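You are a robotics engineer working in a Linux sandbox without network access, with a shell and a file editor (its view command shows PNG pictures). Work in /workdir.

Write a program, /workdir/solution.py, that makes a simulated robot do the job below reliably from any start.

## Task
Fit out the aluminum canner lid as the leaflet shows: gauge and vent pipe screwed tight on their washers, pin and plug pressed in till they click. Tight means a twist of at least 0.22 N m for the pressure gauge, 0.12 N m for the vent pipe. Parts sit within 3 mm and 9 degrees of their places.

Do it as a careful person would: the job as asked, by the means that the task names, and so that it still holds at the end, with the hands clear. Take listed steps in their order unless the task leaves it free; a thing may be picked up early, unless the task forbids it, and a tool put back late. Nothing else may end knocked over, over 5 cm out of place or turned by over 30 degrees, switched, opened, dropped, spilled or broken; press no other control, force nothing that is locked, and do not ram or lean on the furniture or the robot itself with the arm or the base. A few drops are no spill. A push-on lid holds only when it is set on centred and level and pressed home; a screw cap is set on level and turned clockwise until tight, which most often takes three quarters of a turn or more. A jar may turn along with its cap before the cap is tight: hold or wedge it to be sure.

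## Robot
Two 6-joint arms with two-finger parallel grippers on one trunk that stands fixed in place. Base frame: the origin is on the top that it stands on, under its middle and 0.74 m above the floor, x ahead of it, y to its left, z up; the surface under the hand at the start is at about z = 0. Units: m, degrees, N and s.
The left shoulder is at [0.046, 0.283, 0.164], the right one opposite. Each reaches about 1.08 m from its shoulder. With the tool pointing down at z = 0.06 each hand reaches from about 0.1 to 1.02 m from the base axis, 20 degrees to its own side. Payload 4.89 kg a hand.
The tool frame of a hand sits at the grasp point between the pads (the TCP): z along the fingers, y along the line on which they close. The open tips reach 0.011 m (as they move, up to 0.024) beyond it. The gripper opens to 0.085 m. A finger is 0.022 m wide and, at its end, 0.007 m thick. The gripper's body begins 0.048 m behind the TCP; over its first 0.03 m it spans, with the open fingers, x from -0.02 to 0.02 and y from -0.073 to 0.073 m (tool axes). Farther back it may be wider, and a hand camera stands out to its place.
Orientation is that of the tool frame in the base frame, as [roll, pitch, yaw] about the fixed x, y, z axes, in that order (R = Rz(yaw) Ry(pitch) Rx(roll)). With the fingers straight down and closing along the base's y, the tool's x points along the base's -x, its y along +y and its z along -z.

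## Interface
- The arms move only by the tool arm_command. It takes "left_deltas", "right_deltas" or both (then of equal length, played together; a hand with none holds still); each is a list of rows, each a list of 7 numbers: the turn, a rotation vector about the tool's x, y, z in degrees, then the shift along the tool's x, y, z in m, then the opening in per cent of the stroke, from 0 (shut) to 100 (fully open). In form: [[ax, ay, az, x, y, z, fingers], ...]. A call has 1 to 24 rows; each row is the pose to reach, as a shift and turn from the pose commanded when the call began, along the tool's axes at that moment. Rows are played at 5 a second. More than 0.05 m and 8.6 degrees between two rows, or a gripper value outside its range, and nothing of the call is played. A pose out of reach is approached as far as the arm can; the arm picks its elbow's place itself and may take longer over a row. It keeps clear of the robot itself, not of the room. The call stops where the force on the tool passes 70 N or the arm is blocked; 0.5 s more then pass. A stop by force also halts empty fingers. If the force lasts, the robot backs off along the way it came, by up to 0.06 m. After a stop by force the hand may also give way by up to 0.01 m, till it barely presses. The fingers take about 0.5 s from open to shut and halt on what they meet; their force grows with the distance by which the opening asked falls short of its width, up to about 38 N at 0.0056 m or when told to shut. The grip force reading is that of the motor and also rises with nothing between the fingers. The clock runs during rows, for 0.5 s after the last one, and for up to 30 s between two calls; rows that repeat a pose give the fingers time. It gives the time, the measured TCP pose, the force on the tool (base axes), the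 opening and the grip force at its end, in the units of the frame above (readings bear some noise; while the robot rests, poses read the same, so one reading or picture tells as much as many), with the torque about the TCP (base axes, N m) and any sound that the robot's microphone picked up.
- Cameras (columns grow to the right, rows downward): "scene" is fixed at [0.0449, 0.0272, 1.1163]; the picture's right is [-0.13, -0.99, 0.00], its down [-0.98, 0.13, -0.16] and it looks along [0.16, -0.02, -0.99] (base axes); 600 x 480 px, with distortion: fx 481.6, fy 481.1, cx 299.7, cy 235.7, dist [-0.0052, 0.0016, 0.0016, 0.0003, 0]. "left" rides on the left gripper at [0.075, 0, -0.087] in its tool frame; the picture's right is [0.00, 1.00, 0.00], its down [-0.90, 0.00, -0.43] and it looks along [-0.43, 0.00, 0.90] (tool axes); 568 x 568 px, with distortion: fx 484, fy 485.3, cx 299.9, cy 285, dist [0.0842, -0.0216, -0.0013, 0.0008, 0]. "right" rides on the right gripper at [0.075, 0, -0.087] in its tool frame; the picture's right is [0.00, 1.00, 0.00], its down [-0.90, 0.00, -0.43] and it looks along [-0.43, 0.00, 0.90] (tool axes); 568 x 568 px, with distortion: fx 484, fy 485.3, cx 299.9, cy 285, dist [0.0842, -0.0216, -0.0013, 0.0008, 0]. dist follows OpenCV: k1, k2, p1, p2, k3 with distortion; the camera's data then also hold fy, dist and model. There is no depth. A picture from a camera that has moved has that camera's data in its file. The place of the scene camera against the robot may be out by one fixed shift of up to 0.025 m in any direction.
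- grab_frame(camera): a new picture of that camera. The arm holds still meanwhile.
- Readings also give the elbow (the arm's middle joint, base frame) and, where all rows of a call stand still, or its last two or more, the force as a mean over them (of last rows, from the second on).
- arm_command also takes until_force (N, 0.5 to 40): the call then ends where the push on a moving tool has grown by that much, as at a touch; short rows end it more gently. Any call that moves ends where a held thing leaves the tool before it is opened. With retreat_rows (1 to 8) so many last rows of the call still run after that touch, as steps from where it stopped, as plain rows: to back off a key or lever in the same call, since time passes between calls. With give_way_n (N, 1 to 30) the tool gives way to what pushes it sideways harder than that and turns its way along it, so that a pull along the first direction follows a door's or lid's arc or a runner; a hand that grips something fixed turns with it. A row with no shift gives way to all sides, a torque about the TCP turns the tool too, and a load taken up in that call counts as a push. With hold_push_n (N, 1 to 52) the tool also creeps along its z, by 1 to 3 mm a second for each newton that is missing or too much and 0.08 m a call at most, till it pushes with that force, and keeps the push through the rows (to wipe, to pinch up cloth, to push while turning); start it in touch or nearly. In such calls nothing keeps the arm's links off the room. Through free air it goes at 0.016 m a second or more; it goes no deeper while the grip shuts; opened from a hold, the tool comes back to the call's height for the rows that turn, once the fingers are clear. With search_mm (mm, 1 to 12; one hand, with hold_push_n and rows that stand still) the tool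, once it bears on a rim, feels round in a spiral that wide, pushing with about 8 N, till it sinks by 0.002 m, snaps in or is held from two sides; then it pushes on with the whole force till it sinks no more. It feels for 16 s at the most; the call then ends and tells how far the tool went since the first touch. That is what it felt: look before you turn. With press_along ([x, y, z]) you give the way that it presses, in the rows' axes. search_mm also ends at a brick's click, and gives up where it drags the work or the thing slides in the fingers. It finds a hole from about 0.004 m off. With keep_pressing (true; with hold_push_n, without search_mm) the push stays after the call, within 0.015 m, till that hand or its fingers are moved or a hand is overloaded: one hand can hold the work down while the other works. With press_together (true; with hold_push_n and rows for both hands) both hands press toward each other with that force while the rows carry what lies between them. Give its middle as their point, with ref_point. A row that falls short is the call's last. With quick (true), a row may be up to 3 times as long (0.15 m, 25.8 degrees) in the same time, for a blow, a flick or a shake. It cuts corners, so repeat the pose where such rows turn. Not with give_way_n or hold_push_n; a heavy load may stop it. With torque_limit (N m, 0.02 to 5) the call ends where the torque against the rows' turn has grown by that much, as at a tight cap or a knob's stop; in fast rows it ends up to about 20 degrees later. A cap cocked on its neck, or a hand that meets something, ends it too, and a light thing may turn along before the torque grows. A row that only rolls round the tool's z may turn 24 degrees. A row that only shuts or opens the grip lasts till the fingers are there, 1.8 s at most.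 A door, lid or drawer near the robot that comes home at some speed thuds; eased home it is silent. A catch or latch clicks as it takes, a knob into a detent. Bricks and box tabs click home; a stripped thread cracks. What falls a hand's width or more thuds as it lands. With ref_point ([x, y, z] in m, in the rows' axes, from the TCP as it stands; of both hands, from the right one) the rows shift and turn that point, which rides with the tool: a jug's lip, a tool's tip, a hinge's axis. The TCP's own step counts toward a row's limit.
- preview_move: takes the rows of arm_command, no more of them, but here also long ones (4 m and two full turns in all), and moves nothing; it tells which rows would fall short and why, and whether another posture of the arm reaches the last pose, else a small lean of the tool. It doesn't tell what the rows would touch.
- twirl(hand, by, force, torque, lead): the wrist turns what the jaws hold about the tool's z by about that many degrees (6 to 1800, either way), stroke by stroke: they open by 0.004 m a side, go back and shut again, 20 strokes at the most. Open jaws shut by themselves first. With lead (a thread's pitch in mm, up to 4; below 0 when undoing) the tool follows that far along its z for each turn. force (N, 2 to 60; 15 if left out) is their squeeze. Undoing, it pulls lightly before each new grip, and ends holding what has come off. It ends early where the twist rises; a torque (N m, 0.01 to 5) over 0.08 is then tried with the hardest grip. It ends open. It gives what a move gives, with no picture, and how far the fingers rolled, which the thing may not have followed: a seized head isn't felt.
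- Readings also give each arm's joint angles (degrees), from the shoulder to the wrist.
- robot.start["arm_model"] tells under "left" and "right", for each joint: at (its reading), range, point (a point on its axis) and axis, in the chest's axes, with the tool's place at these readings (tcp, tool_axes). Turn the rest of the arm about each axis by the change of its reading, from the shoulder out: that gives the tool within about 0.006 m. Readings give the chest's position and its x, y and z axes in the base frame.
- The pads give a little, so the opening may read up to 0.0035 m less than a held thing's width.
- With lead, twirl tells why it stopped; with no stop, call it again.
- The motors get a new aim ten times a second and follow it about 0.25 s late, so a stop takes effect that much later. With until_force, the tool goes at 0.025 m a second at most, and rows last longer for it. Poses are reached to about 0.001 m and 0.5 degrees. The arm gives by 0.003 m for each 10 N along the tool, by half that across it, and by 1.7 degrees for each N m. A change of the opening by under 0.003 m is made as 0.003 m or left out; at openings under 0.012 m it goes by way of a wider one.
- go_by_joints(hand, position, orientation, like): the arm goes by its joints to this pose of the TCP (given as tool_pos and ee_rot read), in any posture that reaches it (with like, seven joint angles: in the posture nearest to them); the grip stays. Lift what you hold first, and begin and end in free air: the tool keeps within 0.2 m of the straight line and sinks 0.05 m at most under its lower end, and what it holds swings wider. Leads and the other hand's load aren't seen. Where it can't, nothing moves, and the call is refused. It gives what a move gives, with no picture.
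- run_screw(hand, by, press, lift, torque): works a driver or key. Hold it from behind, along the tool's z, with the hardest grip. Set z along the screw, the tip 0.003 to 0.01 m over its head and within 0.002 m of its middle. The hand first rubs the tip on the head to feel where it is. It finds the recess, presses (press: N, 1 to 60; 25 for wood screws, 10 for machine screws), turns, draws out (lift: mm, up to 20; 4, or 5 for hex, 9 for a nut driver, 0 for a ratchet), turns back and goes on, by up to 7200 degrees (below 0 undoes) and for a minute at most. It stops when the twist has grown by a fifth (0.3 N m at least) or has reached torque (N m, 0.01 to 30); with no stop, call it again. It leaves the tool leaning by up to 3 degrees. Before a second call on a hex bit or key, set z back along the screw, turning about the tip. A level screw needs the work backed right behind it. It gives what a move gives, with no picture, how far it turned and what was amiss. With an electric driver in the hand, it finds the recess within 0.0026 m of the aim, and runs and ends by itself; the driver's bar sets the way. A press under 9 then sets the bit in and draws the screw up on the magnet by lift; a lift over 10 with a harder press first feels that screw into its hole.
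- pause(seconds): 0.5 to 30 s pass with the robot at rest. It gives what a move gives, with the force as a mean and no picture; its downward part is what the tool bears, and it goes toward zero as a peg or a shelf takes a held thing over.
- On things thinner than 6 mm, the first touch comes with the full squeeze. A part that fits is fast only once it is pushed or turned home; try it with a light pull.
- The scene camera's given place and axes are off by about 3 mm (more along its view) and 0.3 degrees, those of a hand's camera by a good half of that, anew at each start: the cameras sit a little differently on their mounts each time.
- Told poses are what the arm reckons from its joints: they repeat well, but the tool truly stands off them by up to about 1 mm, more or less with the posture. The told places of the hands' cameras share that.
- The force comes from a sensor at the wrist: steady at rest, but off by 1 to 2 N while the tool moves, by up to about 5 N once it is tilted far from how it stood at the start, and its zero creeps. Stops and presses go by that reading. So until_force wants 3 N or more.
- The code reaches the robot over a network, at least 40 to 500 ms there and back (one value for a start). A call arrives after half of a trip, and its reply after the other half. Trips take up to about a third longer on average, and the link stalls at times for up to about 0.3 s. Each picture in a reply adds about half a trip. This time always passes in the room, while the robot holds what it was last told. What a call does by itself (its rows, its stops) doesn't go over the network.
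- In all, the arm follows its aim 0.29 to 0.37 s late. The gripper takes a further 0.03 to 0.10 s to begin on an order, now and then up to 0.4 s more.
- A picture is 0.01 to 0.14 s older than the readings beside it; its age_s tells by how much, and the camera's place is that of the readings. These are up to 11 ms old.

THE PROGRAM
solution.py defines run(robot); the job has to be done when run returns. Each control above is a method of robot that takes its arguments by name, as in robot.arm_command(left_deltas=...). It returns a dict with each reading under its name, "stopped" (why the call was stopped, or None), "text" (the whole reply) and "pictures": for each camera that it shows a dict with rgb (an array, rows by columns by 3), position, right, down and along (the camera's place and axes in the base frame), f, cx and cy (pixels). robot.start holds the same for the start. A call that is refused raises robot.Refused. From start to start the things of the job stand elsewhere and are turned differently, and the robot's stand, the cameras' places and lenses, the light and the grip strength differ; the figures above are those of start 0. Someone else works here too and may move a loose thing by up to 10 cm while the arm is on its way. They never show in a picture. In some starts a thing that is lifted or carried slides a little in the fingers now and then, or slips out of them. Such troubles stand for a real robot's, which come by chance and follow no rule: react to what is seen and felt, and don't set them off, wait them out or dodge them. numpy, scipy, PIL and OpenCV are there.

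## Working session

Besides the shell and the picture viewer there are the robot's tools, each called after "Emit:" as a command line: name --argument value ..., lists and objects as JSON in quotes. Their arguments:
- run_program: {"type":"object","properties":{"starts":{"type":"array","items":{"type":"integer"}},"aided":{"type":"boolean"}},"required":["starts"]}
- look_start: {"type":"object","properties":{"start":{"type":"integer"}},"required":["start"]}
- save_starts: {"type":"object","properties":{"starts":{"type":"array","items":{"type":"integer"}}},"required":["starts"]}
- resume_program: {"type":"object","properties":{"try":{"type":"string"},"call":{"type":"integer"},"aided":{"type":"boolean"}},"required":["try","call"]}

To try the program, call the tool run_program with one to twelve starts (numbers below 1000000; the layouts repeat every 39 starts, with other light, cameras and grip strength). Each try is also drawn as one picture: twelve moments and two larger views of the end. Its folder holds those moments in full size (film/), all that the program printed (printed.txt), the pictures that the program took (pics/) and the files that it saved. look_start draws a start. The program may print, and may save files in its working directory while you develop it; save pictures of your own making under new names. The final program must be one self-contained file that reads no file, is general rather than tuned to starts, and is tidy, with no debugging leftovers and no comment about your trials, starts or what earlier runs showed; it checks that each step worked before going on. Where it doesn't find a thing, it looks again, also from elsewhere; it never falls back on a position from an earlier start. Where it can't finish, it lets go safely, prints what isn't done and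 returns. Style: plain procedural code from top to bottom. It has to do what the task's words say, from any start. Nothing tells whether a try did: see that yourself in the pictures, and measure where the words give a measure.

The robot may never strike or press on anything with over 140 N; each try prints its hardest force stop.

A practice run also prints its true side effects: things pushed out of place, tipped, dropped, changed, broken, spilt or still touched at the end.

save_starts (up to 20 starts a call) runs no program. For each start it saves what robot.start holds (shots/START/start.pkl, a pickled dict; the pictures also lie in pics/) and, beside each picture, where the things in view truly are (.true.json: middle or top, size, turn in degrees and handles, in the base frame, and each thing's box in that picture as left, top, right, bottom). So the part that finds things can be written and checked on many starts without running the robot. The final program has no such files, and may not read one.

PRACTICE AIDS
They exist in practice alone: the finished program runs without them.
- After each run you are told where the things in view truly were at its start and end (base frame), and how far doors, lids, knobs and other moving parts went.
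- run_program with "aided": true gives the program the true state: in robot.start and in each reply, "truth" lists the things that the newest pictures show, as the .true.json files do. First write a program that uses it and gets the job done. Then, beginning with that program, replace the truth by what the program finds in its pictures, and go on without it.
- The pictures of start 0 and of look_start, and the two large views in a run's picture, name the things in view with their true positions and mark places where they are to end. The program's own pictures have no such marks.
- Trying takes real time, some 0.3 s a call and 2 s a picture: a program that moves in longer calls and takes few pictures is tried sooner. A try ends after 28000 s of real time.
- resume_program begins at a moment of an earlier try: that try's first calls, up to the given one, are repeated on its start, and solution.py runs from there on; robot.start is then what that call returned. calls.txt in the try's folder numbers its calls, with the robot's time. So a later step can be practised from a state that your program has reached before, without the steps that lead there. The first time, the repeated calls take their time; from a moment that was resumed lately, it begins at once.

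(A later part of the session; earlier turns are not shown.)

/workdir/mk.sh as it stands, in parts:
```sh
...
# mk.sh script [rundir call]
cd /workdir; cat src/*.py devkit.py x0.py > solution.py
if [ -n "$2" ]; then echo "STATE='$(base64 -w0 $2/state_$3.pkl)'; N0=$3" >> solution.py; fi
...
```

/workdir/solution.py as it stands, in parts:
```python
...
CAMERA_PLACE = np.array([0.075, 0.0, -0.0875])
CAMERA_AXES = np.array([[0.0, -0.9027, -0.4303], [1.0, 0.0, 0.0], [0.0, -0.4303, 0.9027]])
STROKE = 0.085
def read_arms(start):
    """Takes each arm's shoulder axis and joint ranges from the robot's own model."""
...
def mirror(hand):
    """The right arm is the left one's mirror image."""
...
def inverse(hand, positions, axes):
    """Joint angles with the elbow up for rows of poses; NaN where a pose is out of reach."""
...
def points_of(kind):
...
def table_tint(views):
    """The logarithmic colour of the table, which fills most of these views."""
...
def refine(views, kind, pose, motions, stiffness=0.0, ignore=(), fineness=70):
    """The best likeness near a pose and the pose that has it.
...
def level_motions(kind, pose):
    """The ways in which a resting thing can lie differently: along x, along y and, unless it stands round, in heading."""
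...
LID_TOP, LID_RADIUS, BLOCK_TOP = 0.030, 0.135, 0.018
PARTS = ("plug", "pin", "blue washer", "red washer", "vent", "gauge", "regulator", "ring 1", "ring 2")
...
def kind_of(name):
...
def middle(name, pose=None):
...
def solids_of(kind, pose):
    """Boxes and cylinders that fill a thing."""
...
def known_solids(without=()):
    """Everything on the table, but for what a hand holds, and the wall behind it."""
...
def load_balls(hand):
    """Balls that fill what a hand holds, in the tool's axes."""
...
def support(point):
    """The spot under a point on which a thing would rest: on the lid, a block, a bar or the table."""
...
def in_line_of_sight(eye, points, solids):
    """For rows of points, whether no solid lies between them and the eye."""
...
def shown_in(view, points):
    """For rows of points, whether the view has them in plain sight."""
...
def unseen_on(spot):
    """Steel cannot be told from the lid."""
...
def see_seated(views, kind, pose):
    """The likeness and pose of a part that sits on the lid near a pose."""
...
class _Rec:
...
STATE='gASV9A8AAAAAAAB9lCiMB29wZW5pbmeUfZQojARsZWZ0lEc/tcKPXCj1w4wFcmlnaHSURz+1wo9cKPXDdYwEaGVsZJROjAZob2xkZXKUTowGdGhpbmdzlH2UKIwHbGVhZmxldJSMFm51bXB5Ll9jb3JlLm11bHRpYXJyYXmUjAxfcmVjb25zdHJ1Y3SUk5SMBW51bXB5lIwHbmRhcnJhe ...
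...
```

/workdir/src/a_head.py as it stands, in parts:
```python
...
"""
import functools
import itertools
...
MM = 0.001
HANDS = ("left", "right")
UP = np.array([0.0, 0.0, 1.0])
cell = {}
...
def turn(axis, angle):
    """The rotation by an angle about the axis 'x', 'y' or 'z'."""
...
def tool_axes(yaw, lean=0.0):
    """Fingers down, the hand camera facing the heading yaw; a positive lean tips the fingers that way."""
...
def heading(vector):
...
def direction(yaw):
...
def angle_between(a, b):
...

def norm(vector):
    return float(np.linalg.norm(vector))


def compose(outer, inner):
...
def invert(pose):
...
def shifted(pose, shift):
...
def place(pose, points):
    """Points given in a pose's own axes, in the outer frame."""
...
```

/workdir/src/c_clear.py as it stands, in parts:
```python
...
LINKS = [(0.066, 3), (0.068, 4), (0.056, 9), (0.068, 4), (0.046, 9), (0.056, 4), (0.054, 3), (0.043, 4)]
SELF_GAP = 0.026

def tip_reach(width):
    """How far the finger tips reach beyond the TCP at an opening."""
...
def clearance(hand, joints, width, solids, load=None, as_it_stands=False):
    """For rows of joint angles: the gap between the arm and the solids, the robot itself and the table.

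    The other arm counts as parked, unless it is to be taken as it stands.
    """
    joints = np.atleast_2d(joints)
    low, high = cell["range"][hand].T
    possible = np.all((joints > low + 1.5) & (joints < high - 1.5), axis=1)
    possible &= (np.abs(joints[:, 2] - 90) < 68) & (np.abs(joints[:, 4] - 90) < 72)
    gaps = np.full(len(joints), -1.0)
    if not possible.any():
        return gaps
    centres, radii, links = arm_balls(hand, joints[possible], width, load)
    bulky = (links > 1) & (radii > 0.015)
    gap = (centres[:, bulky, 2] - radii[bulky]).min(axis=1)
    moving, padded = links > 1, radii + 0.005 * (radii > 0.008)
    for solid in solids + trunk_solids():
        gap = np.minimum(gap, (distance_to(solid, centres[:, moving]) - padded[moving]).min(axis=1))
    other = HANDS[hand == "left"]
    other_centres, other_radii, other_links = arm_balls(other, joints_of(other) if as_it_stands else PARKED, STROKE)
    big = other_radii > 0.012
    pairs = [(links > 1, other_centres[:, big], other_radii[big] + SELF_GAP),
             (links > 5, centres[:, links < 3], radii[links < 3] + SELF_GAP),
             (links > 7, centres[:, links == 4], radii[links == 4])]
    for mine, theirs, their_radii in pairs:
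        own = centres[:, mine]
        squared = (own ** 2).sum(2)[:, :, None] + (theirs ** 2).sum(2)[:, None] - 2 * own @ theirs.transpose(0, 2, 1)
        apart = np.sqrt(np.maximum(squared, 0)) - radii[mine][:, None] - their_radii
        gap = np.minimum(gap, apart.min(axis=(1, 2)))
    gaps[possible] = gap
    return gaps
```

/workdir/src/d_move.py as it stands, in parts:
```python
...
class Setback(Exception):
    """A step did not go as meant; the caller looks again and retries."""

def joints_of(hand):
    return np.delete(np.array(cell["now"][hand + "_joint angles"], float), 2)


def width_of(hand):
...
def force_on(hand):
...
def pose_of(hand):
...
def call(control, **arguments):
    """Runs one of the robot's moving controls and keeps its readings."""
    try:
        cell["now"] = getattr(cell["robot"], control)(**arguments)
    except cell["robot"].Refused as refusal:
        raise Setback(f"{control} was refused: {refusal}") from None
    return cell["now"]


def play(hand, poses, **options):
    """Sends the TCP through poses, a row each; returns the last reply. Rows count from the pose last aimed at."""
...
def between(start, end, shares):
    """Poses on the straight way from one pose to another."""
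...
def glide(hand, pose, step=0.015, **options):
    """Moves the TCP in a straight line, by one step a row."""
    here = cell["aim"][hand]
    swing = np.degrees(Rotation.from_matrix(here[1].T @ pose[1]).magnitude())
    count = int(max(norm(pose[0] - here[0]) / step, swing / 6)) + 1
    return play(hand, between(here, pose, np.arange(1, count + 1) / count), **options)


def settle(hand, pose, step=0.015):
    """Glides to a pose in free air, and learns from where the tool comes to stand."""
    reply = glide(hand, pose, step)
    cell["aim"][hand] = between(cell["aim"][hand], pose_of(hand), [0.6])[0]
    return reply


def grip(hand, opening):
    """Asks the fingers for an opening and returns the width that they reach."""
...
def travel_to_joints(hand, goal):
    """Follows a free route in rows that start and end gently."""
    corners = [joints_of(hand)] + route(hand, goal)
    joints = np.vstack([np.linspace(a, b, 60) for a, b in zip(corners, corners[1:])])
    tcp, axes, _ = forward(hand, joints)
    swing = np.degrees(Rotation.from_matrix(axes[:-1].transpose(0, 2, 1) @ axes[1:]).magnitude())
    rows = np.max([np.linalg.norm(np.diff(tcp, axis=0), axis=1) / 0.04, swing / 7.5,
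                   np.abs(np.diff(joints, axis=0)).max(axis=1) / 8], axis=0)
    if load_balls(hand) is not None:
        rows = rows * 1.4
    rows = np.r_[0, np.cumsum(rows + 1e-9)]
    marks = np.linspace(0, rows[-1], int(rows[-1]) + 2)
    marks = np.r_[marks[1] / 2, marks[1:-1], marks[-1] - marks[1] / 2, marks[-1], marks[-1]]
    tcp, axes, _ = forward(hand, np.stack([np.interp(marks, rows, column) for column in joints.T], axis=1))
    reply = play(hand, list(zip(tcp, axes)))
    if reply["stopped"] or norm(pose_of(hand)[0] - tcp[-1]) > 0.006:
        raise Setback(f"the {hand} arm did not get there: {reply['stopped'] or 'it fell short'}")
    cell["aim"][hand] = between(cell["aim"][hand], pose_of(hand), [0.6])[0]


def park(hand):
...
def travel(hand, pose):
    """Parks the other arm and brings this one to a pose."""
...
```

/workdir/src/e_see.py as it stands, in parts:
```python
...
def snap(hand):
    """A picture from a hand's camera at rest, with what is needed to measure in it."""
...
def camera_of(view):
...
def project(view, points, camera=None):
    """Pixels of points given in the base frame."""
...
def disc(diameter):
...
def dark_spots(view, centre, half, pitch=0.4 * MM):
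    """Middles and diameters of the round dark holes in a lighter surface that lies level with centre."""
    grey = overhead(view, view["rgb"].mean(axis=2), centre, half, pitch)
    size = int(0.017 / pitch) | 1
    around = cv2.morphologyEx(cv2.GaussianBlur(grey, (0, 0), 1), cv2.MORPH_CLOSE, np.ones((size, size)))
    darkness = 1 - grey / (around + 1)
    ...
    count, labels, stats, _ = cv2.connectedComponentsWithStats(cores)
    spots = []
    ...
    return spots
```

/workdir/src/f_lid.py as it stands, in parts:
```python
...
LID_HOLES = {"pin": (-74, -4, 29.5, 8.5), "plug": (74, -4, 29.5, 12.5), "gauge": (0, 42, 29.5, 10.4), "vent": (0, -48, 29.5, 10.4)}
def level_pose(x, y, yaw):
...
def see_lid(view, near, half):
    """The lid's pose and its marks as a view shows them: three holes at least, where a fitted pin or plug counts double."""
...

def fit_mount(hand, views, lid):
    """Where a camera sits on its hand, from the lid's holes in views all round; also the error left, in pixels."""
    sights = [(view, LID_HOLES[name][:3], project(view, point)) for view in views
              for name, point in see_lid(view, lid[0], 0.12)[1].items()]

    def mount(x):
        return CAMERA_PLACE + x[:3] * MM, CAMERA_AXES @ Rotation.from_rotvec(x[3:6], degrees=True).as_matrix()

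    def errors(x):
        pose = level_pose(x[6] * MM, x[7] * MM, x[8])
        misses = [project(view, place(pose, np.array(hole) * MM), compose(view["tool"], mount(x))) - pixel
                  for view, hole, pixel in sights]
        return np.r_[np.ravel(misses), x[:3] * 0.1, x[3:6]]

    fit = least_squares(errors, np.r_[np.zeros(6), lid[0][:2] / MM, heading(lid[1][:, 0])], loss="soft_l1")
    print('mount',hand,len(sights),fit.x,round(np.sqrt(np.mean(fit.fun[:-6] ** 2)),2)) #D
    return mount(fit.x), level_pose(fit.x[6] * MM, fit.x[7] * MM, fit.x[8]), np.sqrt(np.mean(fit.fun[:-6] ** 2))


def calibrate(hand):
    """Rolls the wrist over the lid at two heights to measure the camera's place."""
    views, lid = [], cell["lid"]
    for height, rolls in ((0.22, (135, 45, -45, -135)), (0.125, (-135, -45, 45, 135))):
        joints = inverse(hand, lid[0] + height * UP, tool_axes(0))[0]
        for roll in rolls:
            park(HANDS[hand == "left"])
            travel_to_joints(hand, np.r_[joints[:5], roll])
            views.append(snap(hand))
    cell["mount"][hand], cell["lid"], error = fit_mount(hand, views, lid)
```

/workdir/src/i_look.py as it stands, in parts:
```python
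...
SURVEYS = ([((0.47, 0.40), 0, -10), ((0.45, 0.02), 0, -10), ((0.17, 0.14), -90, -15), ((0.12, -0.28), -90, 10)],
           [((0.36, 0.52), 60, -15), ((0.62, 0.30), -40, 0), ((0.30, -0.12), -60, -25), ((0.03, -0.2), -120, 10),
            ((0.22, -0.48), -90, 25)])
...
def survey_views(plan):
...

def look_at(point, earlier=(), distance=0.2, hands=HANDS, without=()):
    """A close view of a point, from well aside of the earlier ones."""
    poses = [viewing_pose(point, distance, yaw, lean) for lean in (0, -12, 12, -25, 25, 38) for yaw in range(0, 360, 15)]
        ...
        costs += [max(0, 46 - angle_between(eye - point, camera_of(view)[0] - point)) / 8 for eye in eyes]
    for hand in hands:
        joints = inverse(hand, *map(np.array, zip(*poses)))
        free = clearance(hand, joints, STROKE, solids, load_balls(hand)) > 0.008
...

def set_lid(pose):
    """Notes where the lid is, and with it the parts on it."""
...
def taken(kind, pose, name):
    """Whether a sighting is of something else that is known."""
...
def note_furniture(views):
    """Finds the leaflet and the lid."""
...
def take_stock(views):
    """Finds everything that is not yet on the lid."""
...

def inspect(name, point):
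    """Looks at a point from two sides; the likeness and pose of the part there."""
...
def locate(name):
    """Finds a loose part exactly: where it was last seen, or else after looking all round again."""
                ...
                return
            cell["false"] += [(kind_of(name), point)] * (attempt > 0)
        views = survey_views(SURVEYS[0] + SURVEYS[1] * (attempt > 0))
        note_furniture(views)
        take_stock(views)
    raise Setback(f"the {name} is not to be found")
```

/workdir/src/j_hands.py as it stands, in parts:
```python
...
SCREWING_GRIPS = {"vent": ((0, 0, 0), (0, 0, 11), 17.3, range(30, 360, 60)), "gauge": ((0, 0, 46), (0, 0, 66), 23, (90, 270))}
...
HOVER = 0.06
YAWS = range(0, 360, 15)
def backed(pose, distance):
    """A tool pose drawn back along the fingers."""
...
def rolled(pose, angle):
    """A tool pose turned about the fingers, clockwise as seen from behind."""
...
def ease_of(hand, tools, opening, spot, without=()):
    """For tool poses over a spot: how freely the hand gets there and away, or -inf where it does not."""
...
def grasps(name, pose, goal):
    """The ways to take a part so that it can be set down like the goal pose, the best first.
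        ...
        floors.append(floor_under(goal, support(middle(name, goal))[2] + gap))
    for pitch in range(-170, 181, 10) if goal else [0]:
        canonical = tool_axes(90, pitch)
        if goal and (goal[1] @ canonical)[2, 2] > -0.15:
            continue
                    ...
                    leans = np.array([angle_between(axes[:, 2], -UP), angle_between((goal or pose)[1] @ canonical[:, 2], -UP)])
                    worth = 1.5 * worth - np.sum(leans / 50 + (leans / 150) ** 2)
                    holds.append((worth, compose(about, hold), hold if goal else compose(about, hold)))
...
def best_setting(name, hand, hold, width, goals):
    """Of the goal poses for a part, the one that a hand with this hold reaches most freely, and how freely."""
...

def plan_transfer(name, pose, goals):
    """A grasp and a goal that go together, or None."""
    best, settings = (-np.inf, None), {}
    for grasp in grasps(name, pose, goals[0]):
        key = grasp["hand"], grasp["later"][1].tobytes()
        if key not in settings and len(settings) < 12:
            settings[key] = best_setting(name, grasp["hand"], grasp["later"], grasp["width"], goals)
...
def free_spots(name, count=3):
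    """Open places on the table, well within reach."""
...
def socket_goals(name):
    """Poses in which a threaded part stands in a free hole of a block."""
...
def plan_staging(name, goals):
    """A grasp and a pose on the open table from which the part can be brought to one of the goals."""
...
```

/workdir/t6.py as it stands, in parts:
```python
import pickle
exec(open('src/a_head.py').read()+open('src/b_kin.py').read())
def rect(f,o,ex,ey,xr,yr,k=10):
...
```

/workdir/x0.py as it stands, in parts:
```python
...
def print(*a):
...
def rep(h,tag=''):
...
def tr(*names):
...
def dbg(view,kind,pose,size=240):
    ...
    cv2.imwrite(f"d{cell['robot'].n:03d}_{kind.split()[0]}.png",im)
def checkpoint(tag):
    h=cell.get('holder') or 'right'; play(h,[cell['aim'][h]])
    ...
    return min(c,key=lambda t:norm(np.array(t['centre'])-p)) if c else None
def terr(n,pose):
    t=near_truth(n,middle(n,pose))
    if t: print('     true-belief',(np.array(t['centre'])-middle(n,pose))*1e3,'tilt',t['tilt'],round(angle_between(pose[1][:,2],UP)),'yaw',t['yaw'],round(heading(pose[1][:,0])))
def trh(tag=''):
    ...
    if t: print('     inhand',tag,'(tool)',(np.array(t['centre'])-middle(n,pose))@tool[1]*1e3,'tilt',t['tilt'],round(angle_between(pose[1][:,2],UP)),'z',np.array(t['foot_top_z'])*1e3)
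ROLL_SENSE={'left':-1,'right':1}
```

```bash
cd /workdir && python3 - <<'E'
def sub(f,a,b,n=1):
    s=open(f).read(); assert a in s,(f,a); open(f,'w').write(s.replace(a,b,n))
# clearance: shunned postures, wider gap to own shoulder
sub('src/c_clear.py','SELF_GAP = 0.026','ARM_GAP, SHOULDER_GAP = 0.026, 0.04')
sub('src/c_clear.py','other_radii[big] + SELF_GAP','other_radii[big] + ARM_GAP')
sub('src/c_clear.py','radii[links < 3] + SELF_GAP','radii[links < 3] + SHOULDER_GAP')
sub('src/c_clear.py','''    gaps = np.full(len(joints), -1.0)
''','''    for posture in cell["blocked"][hand] * (not as_it_stands):
        possible &= np.abs(joints - posture).max(axis=1) > 12
    gaps = np.full(len(joints), -1.0)
''')
sub('src/d_move.py','''        raise Setback(f"{control} was refused: {refusal}") from None
''','''        raise Setback(f"{control} was refused: {refusal}") from None
    cell["clicked"] |= "snap" in (cell["now"].get("heard") or "")
''')
sub('src/d_move.py','''def settle(hand, pose, step=0.015):
    """Glides to a pose in free air, and learns from where the tool comes to stand."""
    reply = glide(hand, pose, step)
    cell["aim"][hand] = between(cell["aim"][hand], pose_of(hand), [0.6])[0]
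    return reply
''','''def learn_aim(hand):
    """Corrects the pose that the robot is thought to aim at by where the tool stands in free air."""
    aim, here = cell["aim"][hand], pose_of(hand)
    far = norm(aim[0] - here[0]) > 1.5 * MM or swing_between(aim, here) > 0.7
    cell["aim"][hand] = between(aim, here, [0.95 if far else 0.6])[0]


def settle(hand, pose, step=0.015):
    """Glides to a pose in free air."""
    glide(hand, pose, step)
    learn_aim(hand)
''')
sub('src/d_move.py','''    swing = np.degrees(Rotation.from_matrix(here[1].T @ pose[1]).magnitude())
    count = int(max(norm(pose[0] - here[0]) / step, swing / 6)) + 1
''','''    count = int(max(norm(pose[0] - here[0]) / step, swing_between(here, pose) / 6)) + 1
''')
sub('src/a_head.py','''def norm(vector):''','''def swing_between(a, b):
    """The angle by which two poses are turned against each other."""
    return float(np.degrees(Rotation.from_matrix(a[1].T @ b[1]).magnitude()))


def norm(vector):''')
sub('src/d_move.py','''    if reply["stopped"] or norm(pose_of(hand)[0] - tcp[-1]) > 0.006:
        raise Setback(f"the {hand} arm did not get there: {reply['stopped'] or 'it fell short'}")
    cell["aim"][hand] = between(cell["aim"][hand], pose_of(hand), [0.6])[0]
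''','''    learn_aim(hand)
    if "left the tool" in (reply["stopped"] or ""):
        check_grip()
        return travel_to_joints(hand, goal)
    if reply["stopped"] or norm(pose_of(hand)[0] - tcp[-1]) > 0.012:
        cell["blocked"][hand].append(goal)
        raise Setback(f"the {hand} arm did not get there: {reply['stopped'] or 'it fell short'}")
''')
sub('src/e_see.py','view["rgb"].mean(axis=2), centre','view["rgb"].max(axis=2), centre')
# grasps
sub('src/j_hands.py','''    for pitch in range(-170, 181, 10) if goal else [0]:
        canonical = tool_axes(90, pitch)
''','''    skews = range(-60, 61, 15) if goal and kind == "gauge" else [0]
    for pitch, skew in itertools.product(range(-170, 181, 10) if goal else [0], skews):
        canonical = turn("y", skew) @ tool_axes(90, pitch)
''')
sub('src/j_hands.py','worth = 1.5 * worth - np.sum(leans / 50 + (leans / 150) ** 2)','worth = 1.5 * worth - np.sum(leans / 50 + (leans / 150) ** 2) - abs(skew) / 40')
sub('src/j_hands.py','''def plan_transfer(name, pose, goals):
    """A grasp and a goal that go together, or None."""
    best, settings = (-np.inf, None), {}
    for grasp in grasps(name, pose, goals[0]):''','''def plan_transfer(name, pose, goals, screwing=False):
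    """A grasp and a goal that go together, or None."""
    best, settings = (-np.inf, None), {}
    for grasp in grasps(name, pose, None if screwing else goals[0]):''')
sub('src/j_hands.py','len(settings) < 12:','(len(settings) < 12 or best[1] is None and len(settings) < 40):')
# looking
sub('src/i_look.py','''def look_at(point, earlier=(), distance=0.2, hands=HANDS, without=()):
    """A close view of a point, from well aside of the earlier ones."""''','''def look_at(point, earlier=(), distance=0.2, hands=HANDS, without=(), along=None):
    """A close view of a point, from well aside of the earlier ones, or as nearly along a level line as may be."""''')
sub('src/i_look.py','''    for hand in hands:
        joints = inverse(hand, *map''','''    if along is not None:
        costs += 8 * np.maximum(0.6 - np.abs((eyes - point) @ along) / distance, 0)
    for hand in hands:
        joints = inverse(hand, *map''')
sub('src/i_look.py','''def inspect(name, point):''','''def look_round(thorough=False):
    views = survey_views(SURVEYS[0] + SURVEYS[1] * thorough)
    note_furniture(views)
    take_stock(views)


def face_forward(pose):
    """The standing gauge's pose, turned so that its printed face looks along its -y."""
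    centre = place(pose, 0.043 * UP)
    view = look_at(centre, without=["gauge"], along=pose[1][:, 1])
    side = np.sign((camera_of(view)[0] - centre) @ pose[1][:, 1])
    x, z = np.meshgrid(*[np.arange(-20, 20, 0.4)] * 2)
    pixels = project(view, place(pose, np.stack([x, 0 * x + 11.5 * side, z + 43], axis=2) * MM))
    grey = cv2.remap(view["rgb"].mean(axis=2), pixels.astype(np.float32), None, cv2.INTER_LINEAR)
    strokes = grey < 0.8 * cv2.morphologyEx(cv2.GaussianBlur(grey, (0, 0), 0.7), cv2.MORPH_CLOSE, disc(9))
    printed = strokes[np.hypot(x, z) < 19].mean() > 0.04
    print('  face',side,round(strokes[np.hypot(x, z) < 19].mean(),3),round((camera_of(view)[0] - centre) @ pose[1][:, 1]/0.2,2)); cv2.imwrite(f"face{cell['robot'].n}.png",np.hstack([grey,strokes*255])[::-1]) #D
    return pose if printed == (side < 0) else (pose[0], pose[1] @ turn("z", 180))


def inspect(name, point):''')
sub('src/i_look.py','''            cell["false"] += [(kind_of(name), point)] * (attempt > 0)
        views = survey_views(SURVEYS[0] + SURVEYS[1] * (attempt > 0))
        note_furniture(views)
        take_stock(views)
''','''            if attempt:
                cell["false"].append((kind_of(name), point))
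        print('  survey for',name) #D
        look_round(thorough=attempt > 0)
''')
s=open('src/f_lid.py').read()
i=s.index('def fit_mount')
s=s[:i]+'''def fit_mount(hand, views, lid):
    """Where a camera sits on its hand and where the lid is, from the lid's holes in views all round; None if they disagree."""
    sights = [(view, LID_HOLES[name][:3], project(view, point)) for view in views
              for name, point in see_lid(view, lid[0], 0.12)[1].items()]

    def mount(x):
        return CAMERA_PLACE + x[:3] * MM, CAMERA_AXES @ Rotation.from_rotvec(x[3:6], degrees=True).as_matrix()

    def errors(x):
        pose = level_pose(x[6] * MM, x[7] * MM, x[8])
        misses = [project(view, place(pose, np.array(hole) * MM), compose(view["tool"], mount(x))) - pixel
                  for view, hole, pixel in sights]
        return np.r_[np.ravel(misses), x[:3] * 0.1, x[3:6]]

    fit = least_squares(errors, np.r_[np.zeros(6), lid[0][:2] / MM, heading(lid[1][:, 0])], loss="soft_l1")
    print('mount',hand,len(sights),fit.x,round(np.sqrt(np.mean(fit.fun[:-6] ** 2)),2)) #D
    if len(sights) < 20 or np.sqrt(np.mean(fit.fun[:-6] ** 2)) > 0.8:
        return None
    return mount(fit.x), level_pose(fit.x[6] * MM, fit.x[7] * MM, fit.x[8])


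def calibrate(hand):
    """Rolls the wrist over the lid at two heights to measure the camera's place."""
    views, lid = [], cell["lid"]
    park(HANDS[hand == "left"])
    for height, rolls in ((0.22, (135, 45, -45, -135)), (0.125, (-135, -45, 45, 135))):
        joints = inverse(hand, lid[0] + height * UP, tool_axes(0))[0]
        for roll in rolls:
            goal = np.r_[joints[:5], roll]
            if clearance(hand, goal, STROKE, known_solids())[0] > 0.005:
                travel_to_joints(hand, goal)
                views.append(snap(hand))
    fit = fit_mount(hand, views, lid)
    if fit is None:
        raise Setback(f"the {hand} camera could not be measured")
    cell["mount"][hand], cell["lid"] = fit
'''
open('src/f_lid.py','w').write(s)
E
cat > src/k_take.py <<'E'


# ---------------------------------------------------------------- taking and putting down

SQUEEZE = 0.009


def still_held():
    return cell["held"] is not None and abs(width_of(cell["holder"]) - cell["grip width"]) < 0.003


def check_grip():
    if cell["held"] and not still_held():
        raise Setback(f"the {cell['held']} has slipped out of the fingers")


def approach(hand, goal, step=0.002):
    """Moves toward a tool pose till the tool bears on something; how far it then is from that pose.

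    A touch that is felt in motion counts only if a small further push meets resistance, too.
    """
    free, way = force_on(hand), goal[0] - cell["aim"][hand][0]
    way = way / norm(way)
    for _ in range(8):
        if not glide(hand, goal, step, until_force=3.5)["stopped"]:
            break
        touch = pose_of(hand)[0], goal[1]
        play(hand, [shifted(touch, 1.5 * MM * way)] * 2)
        push = force_on(hand) - free
        print('     touch',round((goal[0]-touch[0])@way*1e3,1),'push',push,'moved',round((pose_of(hand)[0]-touch[0])@way*1e3,1)) #D
        if push @ way < -2 and (pose_of(hand)[0] - touch[0]) @ way < 1.2 * MM:
            play(hand, [touch] * 2)
            return float((goal[0] - touch[0]) @ way)
    return float((goal[0] - pose_of(hand)[0]) @ way)


def pick(name, grasp):
    """Takes a part, after a last look at it from just above."""
    hand, hold, width = grasp["hand"], grasp["hold"], grasp["width"]
    kind, pose = kind_of(name), cell["things"][name]
    cell["opening"][hand] = grasp["opening"]
    travel(hand, backed(compose(pose, hold), HOVER))
    score, seen = refine([snap(hand)], kind, pose, level_motions(kind, pose), ignore=unseen_on(support(pose[0])))
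    print('  pick', name, hand, round(score,2), (middle(name, seen) - middle(name))*1e3, 'lean', round(angle_between(compose(pose, hold)[1][:,2],-UP)), 'open', round(grasp['opening'],3), 'worth', round(grasp['worth'],2)); terr(name,seen) #D
    if score < 0.4 or norm(middle(name, seen) - middle(name)) > 0.005:
        raise Setback(f"the {name} is no longer where it was")
    cell["things"][name], tool = seen, compose(seen, hold)
    settle(hand, backed(tool, 0.03))
    if "washer" in kind:
        glide(hand, backed(tool, 0.004))
        there = approach(hand, backed(tool, -0.004), 0.001) < 0.007
    else:
        there = approach(hand, tool, 0.005) < 0.002
    rep(hand,f'  at {(pose_of(hand)[0]-tool[0])*1e3}') #D
    reached = grip(hand, width - SQUEEZE) if there else 0
    for _ in range(3 if kind == "vent" and width > 0.01 else 0):
        if reached > width + 0.6 * MM:
            grip(hand, grasp["opening"])
            tool = rolled(tool, 20)
            glide(hand, tool)
            reached = grip(hand, width - SQUEEZE)
    rep(hand, '  gripped') #D
    if not width - 0.004 < reached < width + 0.003:
        grip(hand, grasp["opening"])
        settle(hand, backed(tool, HOVER), 0.01)
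        raise Setback(f"the fingers missed the {name}")
    cell.update({"held": name, "holder": hand, "in hand": invert(grasp["later"]), "grip width": reached})
    cell["taken as"] = compose(tool, cell["in hand"])[1]
    trh('gripped') #D
    for _ in range(3):
        if not glide(hand, shifted(tool, HOVER * UP), 0.01)["stopped"]:
            break
    trh('lifted') #D
    check_grip()


def let_go(hand):
    """Opens the fingers and draws the hand back."""
    if cell["held"]:
        cell["things"][cell["held"]] = compose(pose_of(hand), cell["in hand"])
    grip(hand, max(width_of(hand), cell["grip width"] + 0.011))
    cell["held"] = None
    learn_aim(hand)
    settle(hand, backed(cell["aim"][hand], HOVER), 0.01)


def push_down(hand, free, most):
    """Pushes straight down, harder with each step, till a click is heard or the push has grown to most."""
    for _ in range(25):
        if cell["clicked"] or force_on(hand)[2] - free > most:
            break
        play(hand, [shifted(cell["aim"][hand], -1.5 * MM * UP)] * 2)
        rep(hand,'    press') #D


def level_axes(tool):
    """Two level directions: in the plane of a tool's pads, and across it."""
    yaw = heading(tool[1][:, 1])
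    return direction(yaw - 90), direction(yaw)


def insert(tool, depth, slack, push=0):
    """Lowers the held part into or over what takes it, till it is within slack of a tool pose that lies this deep.

    Where it lands on the rim, it is tried a little aside, mostly in the plane of the pads, where it may have slid.
    Returns the upward force that the tool read in free air.
    """
    hand, (along, across) = cell["holder"], level_axes(tool)
    travel(hand, shifted(tool, (depth + 0.02) * UP))
    for a, b in ((0, 0), (2, 0), (-2, 0), (0, 1.5), (0, -1.5), (4, 0), (-4, 0), (6, 0), (-6, 0)):
        trial = shifted(tool, (a * along + b * across) * MM)
        settle(hand, shifted(trial, (depth + 0.007) * UP))
        check_grip()
        free = force_on(hand)[2]
        approach(hand, shifted(trial, -0.004 * UP))
        if push:
            push_down(hand, free, push)
        rep(hand,f'  insert {a} {b} short {(pose_of(hand)[0][2] - tool[0][2])*1e3:.1f}'); trh() #D
        check_grip()
        if cell["clicked"] or pose_of(hand)[0][2] - tool[0][2] < slack:
            return free
        glide(hand, shifted(trial, (depth + 0.009) * UP))
    raise Setback(f"the {cell['held']} does not go in")


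def peek(tool, target):
    """A picture from near a tool pose that shows the target past the fingers and what they hold."""
    hand, load = cell["holder"], solids_of(kind_of(cell["held"]), cell["in hand"])
    ring, (along, across) = target + 0.011 * np.array([direction(angle) for angle in range(0, 360, 60)]), level_axes(tool)
    shifts = [up * UP + a * along + b * across for up in (0.03, 0.05, 0.08, 0.11)
              for a in (0, -0.02, 0.02, -0.04, 0.04, -0.07, 0.07) for b in (0, -0.04, 0.04, -0.07, 0.07)]
    for shift in sorted(shifts, key=norm):
        trial = {**cell["last view"], "hand": hand, "tool": shifted(tool, shift), "width": width_of(hand)}
        blinds = [(compose(trial["tool"], pose), half) for pose, half in load]
        blinds += solids_of("gauge", cell["things"]["gauge"]) if "gauge" in cell["fitted"] else []
        if (np.abs(project(trial, ring) - 284).max() < 250 and shown_in(trial, ring).all()
                and in_line_of_sight(camera_of(trial)[0], ring, blinds).all()
                and clearance(hand, inverse(hand, *trial["tool"]), width_of(hand), known_solids(), load_balls(hand))[0] > 0.008):
            print('  peek', shift*1e3) #D
            travel(hand, trial["tool"])
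            check_grip()
            view = snap(hand)
            trh('peek') #D
            return view
    raise Setback("there is no way to see where the part goes")


def hole_near(view, point, reach):
    """The middle of the hole that a view shows within reach of a point, or None."""
    spots = [spot for spot, size in dark_spots(view, point, reach + 0.017) if size > 0.007 and norm(spot - point) < reach]
    return spots[0] if spots else None


def stand_in_block(goal):
    """Stands the held part in a block's hole."""
    name, hand, hold = cell["held"], cell["holder"], invert(cell["in hand"])
    hole = hole_near(peek(compose(goal, hold), goal[0]), goal[0], 0.012)
    if hole is None:
        cell["holes"] = []
        raise Setback("the block's hole is not where it was")
    print('  hole',(hole-goal[0])*1e3) #D
    block = min((other for other, _, _ in cell["holes"]), key=lambda other: norm(middle(other) - hole))
    cell["things"][block] = shifted(cell["things"][block], hole - goal[0])
    insert(compose((hole, goal[1]), hold), 0.011, 0.0065)
    let_go(hand)
    cell["things"][name] = hole, goal[1]


def lay_down(goal):
    """Puts the held part on the table."""
    name, hand = cell["held"], cell["holder"]
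    tool = compose(goal, invert(cell["in hand"]))
    travel(hand, shifted(tool, 0.03 * UP))
    check_grip()
    glide(hand, shifted(tool, 0.015 * UP))
    approach(hand, shifted(tool, -0.003 * UP))
    let_go(hand)
    cell["things"][name] = goal


def put_aside():
    """Puts the held part on an open spot, the same way up as it was taken."""
    name, hand, hold = cell["held"], cell["holder"], invert(cell["in hand"])
    settings = []
    for spot in free_spots(name):
        position = spot - (points_of(kind_of(name)) @ cell["taken as"][2]).min() * UP
        goals = [(position, turn("z", yaw) @ cell["taken as"]) for yaw in YAWS]
        settings.append(best_setting(name, hand, hold, width_of(hand), goals))
    lay_down(max(settings, key=lambda entry: entry[0])[1])


def fetch(name):
    """Ends with a part held so that it can be seated; on the way it may be turned and put down again."""
    threaded = name in SCREWING_GRIPS
    for _ in range(5):
        if threaded and not cell["holes"]:
            look_round()
        locate(name)
        pose = cell["things"][name]
        if threaded and pose[1][2, 2] > 0.98:
            pose = cell["things"][name] = face_forward(pose) if name == "gauge" else pose
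            plan = plan_transfer(name, pose, seat_goals(name), screwing=True)
            if plan:
                return pick(name, plan[0])
        goals = socket_goals(name) if threaded else seat_goals(name)
        direct = plan_transfer(name, pose, goals)
        grasp, goal = direct or plan_staging(name, goals)
        pick(name, grasp)
        if not direct:
            lay_down(goal)
        elif threaded:
            stand_in_block(goal)
        else:
            return
    raise Setback(f"the {name} will not stand upright")
E
cat > src/l_seat.py <<'E'


# ---------------------------------------------------------------- seating the parts

# For each part: its hole, the part that it goes on, and in mm the height of its seat, how deep it goes
# from a first touch, and how far above the seat it may stop and still count as gone in.
SEATS = {"plug": ("plug", None, 30, 9, 7.5), "pin": ("pin", None, 30.5, 13, 10.5),
         "blue washer": ("vent", None, 30, 2, 0), "red washer": ("gauge", None, 30, 2, 0),
         "vent": ("vent", "blue washer", 33, 11, 6.5), "gauge": ("gauge", "red washer", 33, 11, 6.5),
         "regulator": ("vent", "vent", 49, 22, 7), "ring 1": ("vent", "regulator", 53, 43, 7), "ring 2": ("vent", "regulator", 63, 33, 7)}
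TWISTS = {"vent": 0.22, "gauge": 0.4}
THREAD_PITCH, FEWEST_DEGREES = 1.0, 540


def seat_of(name):
    """A part's pose on the lid, in the lid's axes."""
    hole, _, height = SEATS[name][:3]
    return np.array([*LID_HOLES[hole][:2], height]) * MM, np.eye(3)


def seat_goals(name):
    """The poses in which a part may be set on. The gauge takes three whole turns, so it starts as it is to end."""
    position, axes = compose(cell["lid"], seat_of(name))
    return [(position, axes @ turn("z", yaw)) for yaw in ([0] if name == "gauge" else YAWS)]


def find_lid():
    """Measures anew where the lid is, from one side after the other."""
    views, hands = [], [cell["holder"]] if cell["held"] else HANDS
    for distance in (0.38, 0.45, 0.42, 0.5):
        views.append(look_at(cell["lid"][0] + LID_TOP * UP, views[-1:], distance, hands))
        pose, marks = see_lid(views[-1], cell["lid"][0], 0.22)
        print('  find_lid',list(marks),pose and (pose[0]-cell['lid'][0])*1e3) #D
        if pose:
            return set_lid(pose)
    raise Setback("the lid is not to be found")


def offset_seen(view, name):
    """How far off its known place a view shows a fitted part, or None."""
    score, seen = see_seated([view], name, cell["things"][name])
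    print('  seen',name,round(score,2),(seen[0] - cell["things"][name][0])*1e3); dbg(view,'seated '+name,seen) #D
    return seen[0] - cell["things"][name][0] if score > 0.35 else None


def aim_at_seat(name):
    """The tool pose that seats the held part, after a last look at the seat."""
    hand, hold, (_, under, _, depth, _) = cell["holder"], invert(cell["in hand"]), SEATS[name]
    for _ in range(3):
        ease, goal = best_setting(name, hand, hold, width_of(hand), seat_goals(name))
        if ease == -np.inf:
            raise Setback(f"the {name} cannot be set in place with this grip")
        mark = np.r_[goal[0][:2], {"vent": 0.04, "regulator": 0.09}.get(under, 0.0295)]
        view = peek(shifted(compose(goal, hold), max(depth - 11, 0) * MM * UP), mark)
        if under in ("vent", "regulator"):
            offset = offset_seen(view, under)
        else:
            hole = hole_near(view, mark, 0.004)
            offset = None if hole is None or under and offset_seen(view, under) is None else hole - mark
        print('  offset',offset if offset is None else offset*1e3) #D
        # A ring darkens the view of the regulator's knob, which then only tells that it is there.
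        if offset is not None and under == "regulator" and norm(offset) < 0.006:
            return compose(goal, hold)
        if offset is not None and norm(offset) < 0.003:
            set_lid(shifted(cell["lid"], offset))
            return compose(shifted(goal, offset), hold)
        find_lid()
    if under and under != "vent":
        del cell["fitted"][under]
    raise Setback(f"the seat of the {name} is not to be seen")


def press_in(name, tool, depth, slack):
    """Presses the pin or the plug in till it clicks: as it is held, and then, if need be, with the shut finger tips."""
    hand = cell["holder"]
    push_down(hand, insert(tool, depth, slack, push=12), 45)
    glide(hand, (pose_of(hand)[0], tool[1]))
    let_go(hand)
    if not cell["clicked"]:
        top = place(cell["things"][name], points_of(name)[:, 2].max() * UP)
        tools = [(np.r_[seat_goals(name)[0][0][:2], top[2] + tip_reach(0) + 0.012], tool_axes(yaw)) for yaw in YAWS]
        tool = tools[ease_of(hand, tools, 0, support(top)).argmax()]
        cell["opening"][hand] = 0
        travel(hand, tool)
        free = force_on(hand)[2]
        approach(hand, shifted(tool, -0.022 * UP))
        push_down(hand, free, 58)
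        settle(hand, shifted(tool, 0.03 * UP), 0.01)
    if not cell["clicked"]:
        raise Setback(f"the {name} does not click")


def lay_washer(name, tool):
    """Lets a washer go just above its recess, with the tips clear of the rim, and looks that it lies in it."""
    hand = cell["holder"]
    travel(hand, shifted(tool, 0.025 * UP))
    settle(hand, shifted(tool, 0.012 * UP))
    glide(hand, shifted(tool, 0.0038 * UP), 0.002)
    rep(hand,'  over'); trh() #D
    let_go(hand)
    cell["things"][name] = compose(cell["lid"], seat_of(name))
    offset = offset_seen(snap(hand), name)
    if offset is None or norm(offset) > 0.002:
        raise Setback(f"the {name} does not lie in its recess")


def twist_on(hand):
    return float(cell["now"][hand + "_ft_torque"][2])


def twirl_vent(hand):
    """Turns the vent pipe with the robot's own strokes; whether it got tight, and after how many degrees."""
    turned = 0
    for _ in range(3):
        reply = call("twirl", hand=hand, by=750, lead=THREAD_PITCH, force=20, torque=TWISTS["vent"])
        cell["aim"][hand], cell["opening"][hand] = pose_of(hand), width_of(hand)
        turned += reply.get("fingers rolled", 0)
        rep(hand,'  twirl'); tr('vent pipe') #D
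        if "torque asked for" in (reply["stopped"] or ""):
            return True, turned
    return False, turned


def turn_gauge(hand):
    """Like twirl_vent, but by half turns, since the dial needs a wider opening between strokes than twirl makes."""
    free, turned = twist_on(hand), 0
    for _ in range(12):
        start, roll = cell["aim"][hand], -joints_of(hand)[5] * mirror(hand)[1]
        if roll > 60:
            grip(hand, 0.072)
            play(hand, [rolled(start, -angle) for angle in (*range(18, 181, 18), 180)])
            grip(hand, cell["grip width"] - SQUEEZE)
            check_grip()
            start, roll = cell["aim"][hand], roll - 180
        angles = np.linspace(0, 150 - roll, int((150 - roll) / 7.6) + 2)[1:]
        reply = play(hand, [rolled(start, angle) for angle in angles], torque_limit=0.12)
        turned += -joints_of(hand)[5] * mirror(hand)[1] - roll
        rep(hand,f'  stroke {turned:.0f}') #D
        for _ in range(10 if reply["stopped"] else 0):
            play(hand, [rolled(cell["aim"][hand], 2)] * 2)
            print('    tighten',round(twist_on(hand)-free,2)) #D
            if twist_on(hand) - free > TWISTS["gauge"]:
                return True, turned
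    return False, turned


def screw_in(name):
    """Screws the held part tight. One that has not caught its thread is lifted out again."""
    hand, turned = cell["holder"], 0
    for _ in range(2):
        tight, degrees = (twirl_vent if name == "vent" else turn_gauge)(hand)
        turned += degrees
        if tight and turned > FEWEST_DEGREES:
            return let_go(hand)
        grip(hand, cell["grip width"] - SQUEEZE)
        if approach(hand, shifted(cell["aim"][hand], 0.016 * UP)) < 0.003:
            raise Setback(f"the {name} has not caught its thread")
    let_go(hand)
    raise Impasse(f"the {name} is stuck in its thread")


def fit(name):
    """Brings one part to its place."""
    fetch(name)
    tool, (depth, slack) = aim_at_seat(name), np.array(SEATS[name][3:]) * MM
    if name in ("plug", "pin"):
        press_in(name, tool, depth, slack)
    elif "washer" in name:
        lay_washer(name, tool)
    elif name in SCREWING_GRIPS:
        insert(tool, depth, slack)
        screw_in(name)
    else:
        insert(tool, depth, slack)
        let_go(cell["holder"])
    cell["fitted"][name] = seat_of(name)
    set_lid(cell["lid"])
    snap(cell['holder']); terr(name,cell['things'][name],'SEATED '+name) #D
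E
cat > src/m_run.py <<'E'


# ---------------------------------------------------------------- the job

MOST_SETBACKS = 6


def begin(robot):
    cell.update({"robot": robot, "now": robot.start, "lid": None, "things": {}, "fitted": {}, "holes": [], "false": [],
                 "held": None, "holder": None, "clicked": False, "ready": False})
    for key, value in (("opening", STROKE), ("mount", (CAMERA_PLACE, CAMERA_AXES)), ("blocked", [])):
        cell[key] = {hand: copy.copy(value) for hand in HANDS}
    cell["aim"] = {hand: pose_of(hand) for hand in HANDS}
    read_arms(robot.start)


def get_ready():
    """Raises the hands, looks round, measures both hand cameras against the lid and notes where everything is."""
    for hand in HANDS if cell["lid"] is None else ():
        position, axes = pose_of(hand)
        glide(hand, (np.r_[position[0] - 0.03, position[1], max(position[2] + 0.03, 0.36)], axes), 0.04)
    views = survey_views(SURVEYS[0])
    cell["tint"] = {hand: table_tint([view for view in views if view["hand"] == hand] or views) for hand in HANDS}
    note_furniture(views)
    if cell["lid"] is None or "leaflet" not in cell["things"]:
        views += survey_views(SURVEYS[1])
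        note_furniture(views)
    if cell["lid"] is None:
        raise Setback("the lid is not to be seen")
    for hand in HANDS[::-1]:
        calibrate(hand)
    take_stock(views)
    cell["ready"] = True
    print({k:np.round(middle(k)*1e3).astype(int).tolist() for k in cell['things']}) #D


def free_hands():
    """After a setback, a part that is still held is put aside."""
    if still_held():
        put_aside()
    cell["held"], cell["clicked"] = None, False


def check_lid():
    """A last look at the fitted lid; a regulator that is gone is to be fitted again, with its rings."""
    views = []
    for _ in range(3):
        views.append(look_at(middle("regulator"), views, 0.25, without=["regulator", "ring 1", "ring 2", "vent"]))
        offset = offset_seen(views[-1], "regulator")
        if offset is not None and norm(offset) < 0.006:
            return
        find_lid()
    for name in PARTS[-3:]:
        del cell["fitted"][name]
    raise Setback("the regulator is not on the vent pipe")


def to_do():
    return [name for name in PARTS if name not in cell["fitted"]]


def run(robot):
    robot=dev_start(robot) #D
    begin(robot)
    dev_state() #D
    setbacks = dict.fromkeys(PARTS, 0)
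    while to_do() and setbacks[to_do()[0]] < MOST_SETBACKS:
        name = to_do()[0]
        dev_step(name) #D
        try:
            free_hands()
            if not cell["ready"]:
                get_ready()
                dev_step(name) #D
            fit(name)
            if not to_do():
                check_lid()
        except Setback as trouble:
            print(f"Setback with the {name}: {trouble}.")
            setbacks[name] += MOST_SETBACKS if isinstance(trouble, Impasse) else 1
            if setbacks[name]>=DEV_MOST: setbacks[name]=99 #D
    dev_step('end') #D
    for step in (free_hands, *(functools.partial(park, hand) for hand in HANDS)):
        try:
            step()
        except Setback as trouble:
            print(f"Setback in clearing the hands: {trouble}.")
    print(f"Not done: {', '.join(to_do())}." if to_do() else "The lid is fitted out.")
E
python3 - <<'E'
def sub(f,a,b,n=1):
    s=open(f).read(); assert a in s,(f,a); open(f,'w').write(s.replace(a,b,n))
import os; os.chdir('/workdir')
sub('src/a_head.py','import functools','import copy\nimport functools')
sub('src/d_move.py','''def joints_of''','''class Impasse(Setback):
    """A setback that another try would only make worse."""


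def joints_of''')
s=open('x0.py').read()
i=s.index('def checkpoint'); j=s.index('NM={')
s=s[:i]+'''import time as _time
DEV_MOST=3
def dev_start(robot):
    global _T0
    _T0=_time.time(); np.set_printoptions(precision=1); return _Rec(robot)
def dev_state():
    if 'STATE' in globals():
        import base64; cell.update(_pk.loads(base64.b64decode(STATE))); cell['n0']=N0; snap('left')
def dev_step(name):
    h=cell.get('holder') or 'right'; play(h,[cell['aim'][h]])
    n=cell['robot'].n+cell.get('n0',0)
    _pk.dump({k:v for k,v in cell.items() if k not in('robot','now','last view')},open(f"state_{n}.pkl",'wb'))
    print('=====',name,'#',n,'t',round(cell['now']['time']),'wall',round(_time.time()-_T0),'cpu',round(_time.process_time()))
'''+s[j:]
s=s.replace("def terr(n,pose):","def terr(n,pose,tag=''):").replace("print('     true-belief',","print('    ',tag,'true-belief',")
s=s.replace("ROLL_SENSE={'left':-1,'right':1}\n","")
open('x0.py','w').write(s); open('x1.py','w').write('')
E
cat > chk.py <<'E'
import ast,sys,builtins
src=open(sys.argv[1] if len(sys.argv)>1 else 'solution.py').read(); t=ast.parse(src)
names=set(dir(builtins))
for n in ast.walk(t):
    if isinstance(n,(ast.FunctionDef,ast.ClassDef)): names.add(n.name)
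    elif isinstance(n,ast.alias): names.add((n.asname or n.name).split('.')[0])
import symtable
st=symtable.symtable(src,'s','exec'); top={s.get_name() for s in st.get_symbols() if s.is_assigned() or s.is_imported()}|set(dir(builtins))
used=set()
def walk(tb):
    for s in tb.get_symbols():
        if s.is_referenced() and (s.is_global() or tb is st):
            used.add(s.get_name())
            if s.get_name() not in top: print('undefined',s.get_name(),'in',tb.get_name())
        if tb is not st and s.is_local() and s.is_assigned() and not s.is_referenced() and s.get_name()!='_' and not any(s.get_name() in [q.get_name() for q in c.get_symbols()] for c in tb.get_children()): print('unused local',s.get_name(),tb.get_name())
    for c in tb.get_children(): walk(c)
walk(st); print('unused:',sorted(top-used-set(dir(builtins))))
E
./mk.sh x1.py; python3 chk.py
```

```text
unused local tip hand_balls
unused local half hand_balls
unused local other_links clearance
unused local swing between
unused local pose match_pattern
unused local spots see_lid
unused local pose errors
unused local reach regions
unused local outside regions
unused local centre load_balls
unused local rays in_line_of_sight
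unused local motions see_leaflet
unused local blinds look_at
unused local view look_at
unused local marks note_furniture
unused local others socket_goals
unused local along peek
unused local across peek
unused local position put_aside
unused local position seat_goals
unused local axes seat_goals
unused local start turn_gauge
unused local value begin
unused local __init__ _Rec
unused local _t _Rec
unused local __getattr__ _Rec
unused local m dbg
unused local b dbg
undefined STATE in dev_state
undefined N0 in dev_state
undefined _T0 in dev_step
unused: ['TR', '_tm', 'run', 'site']
```

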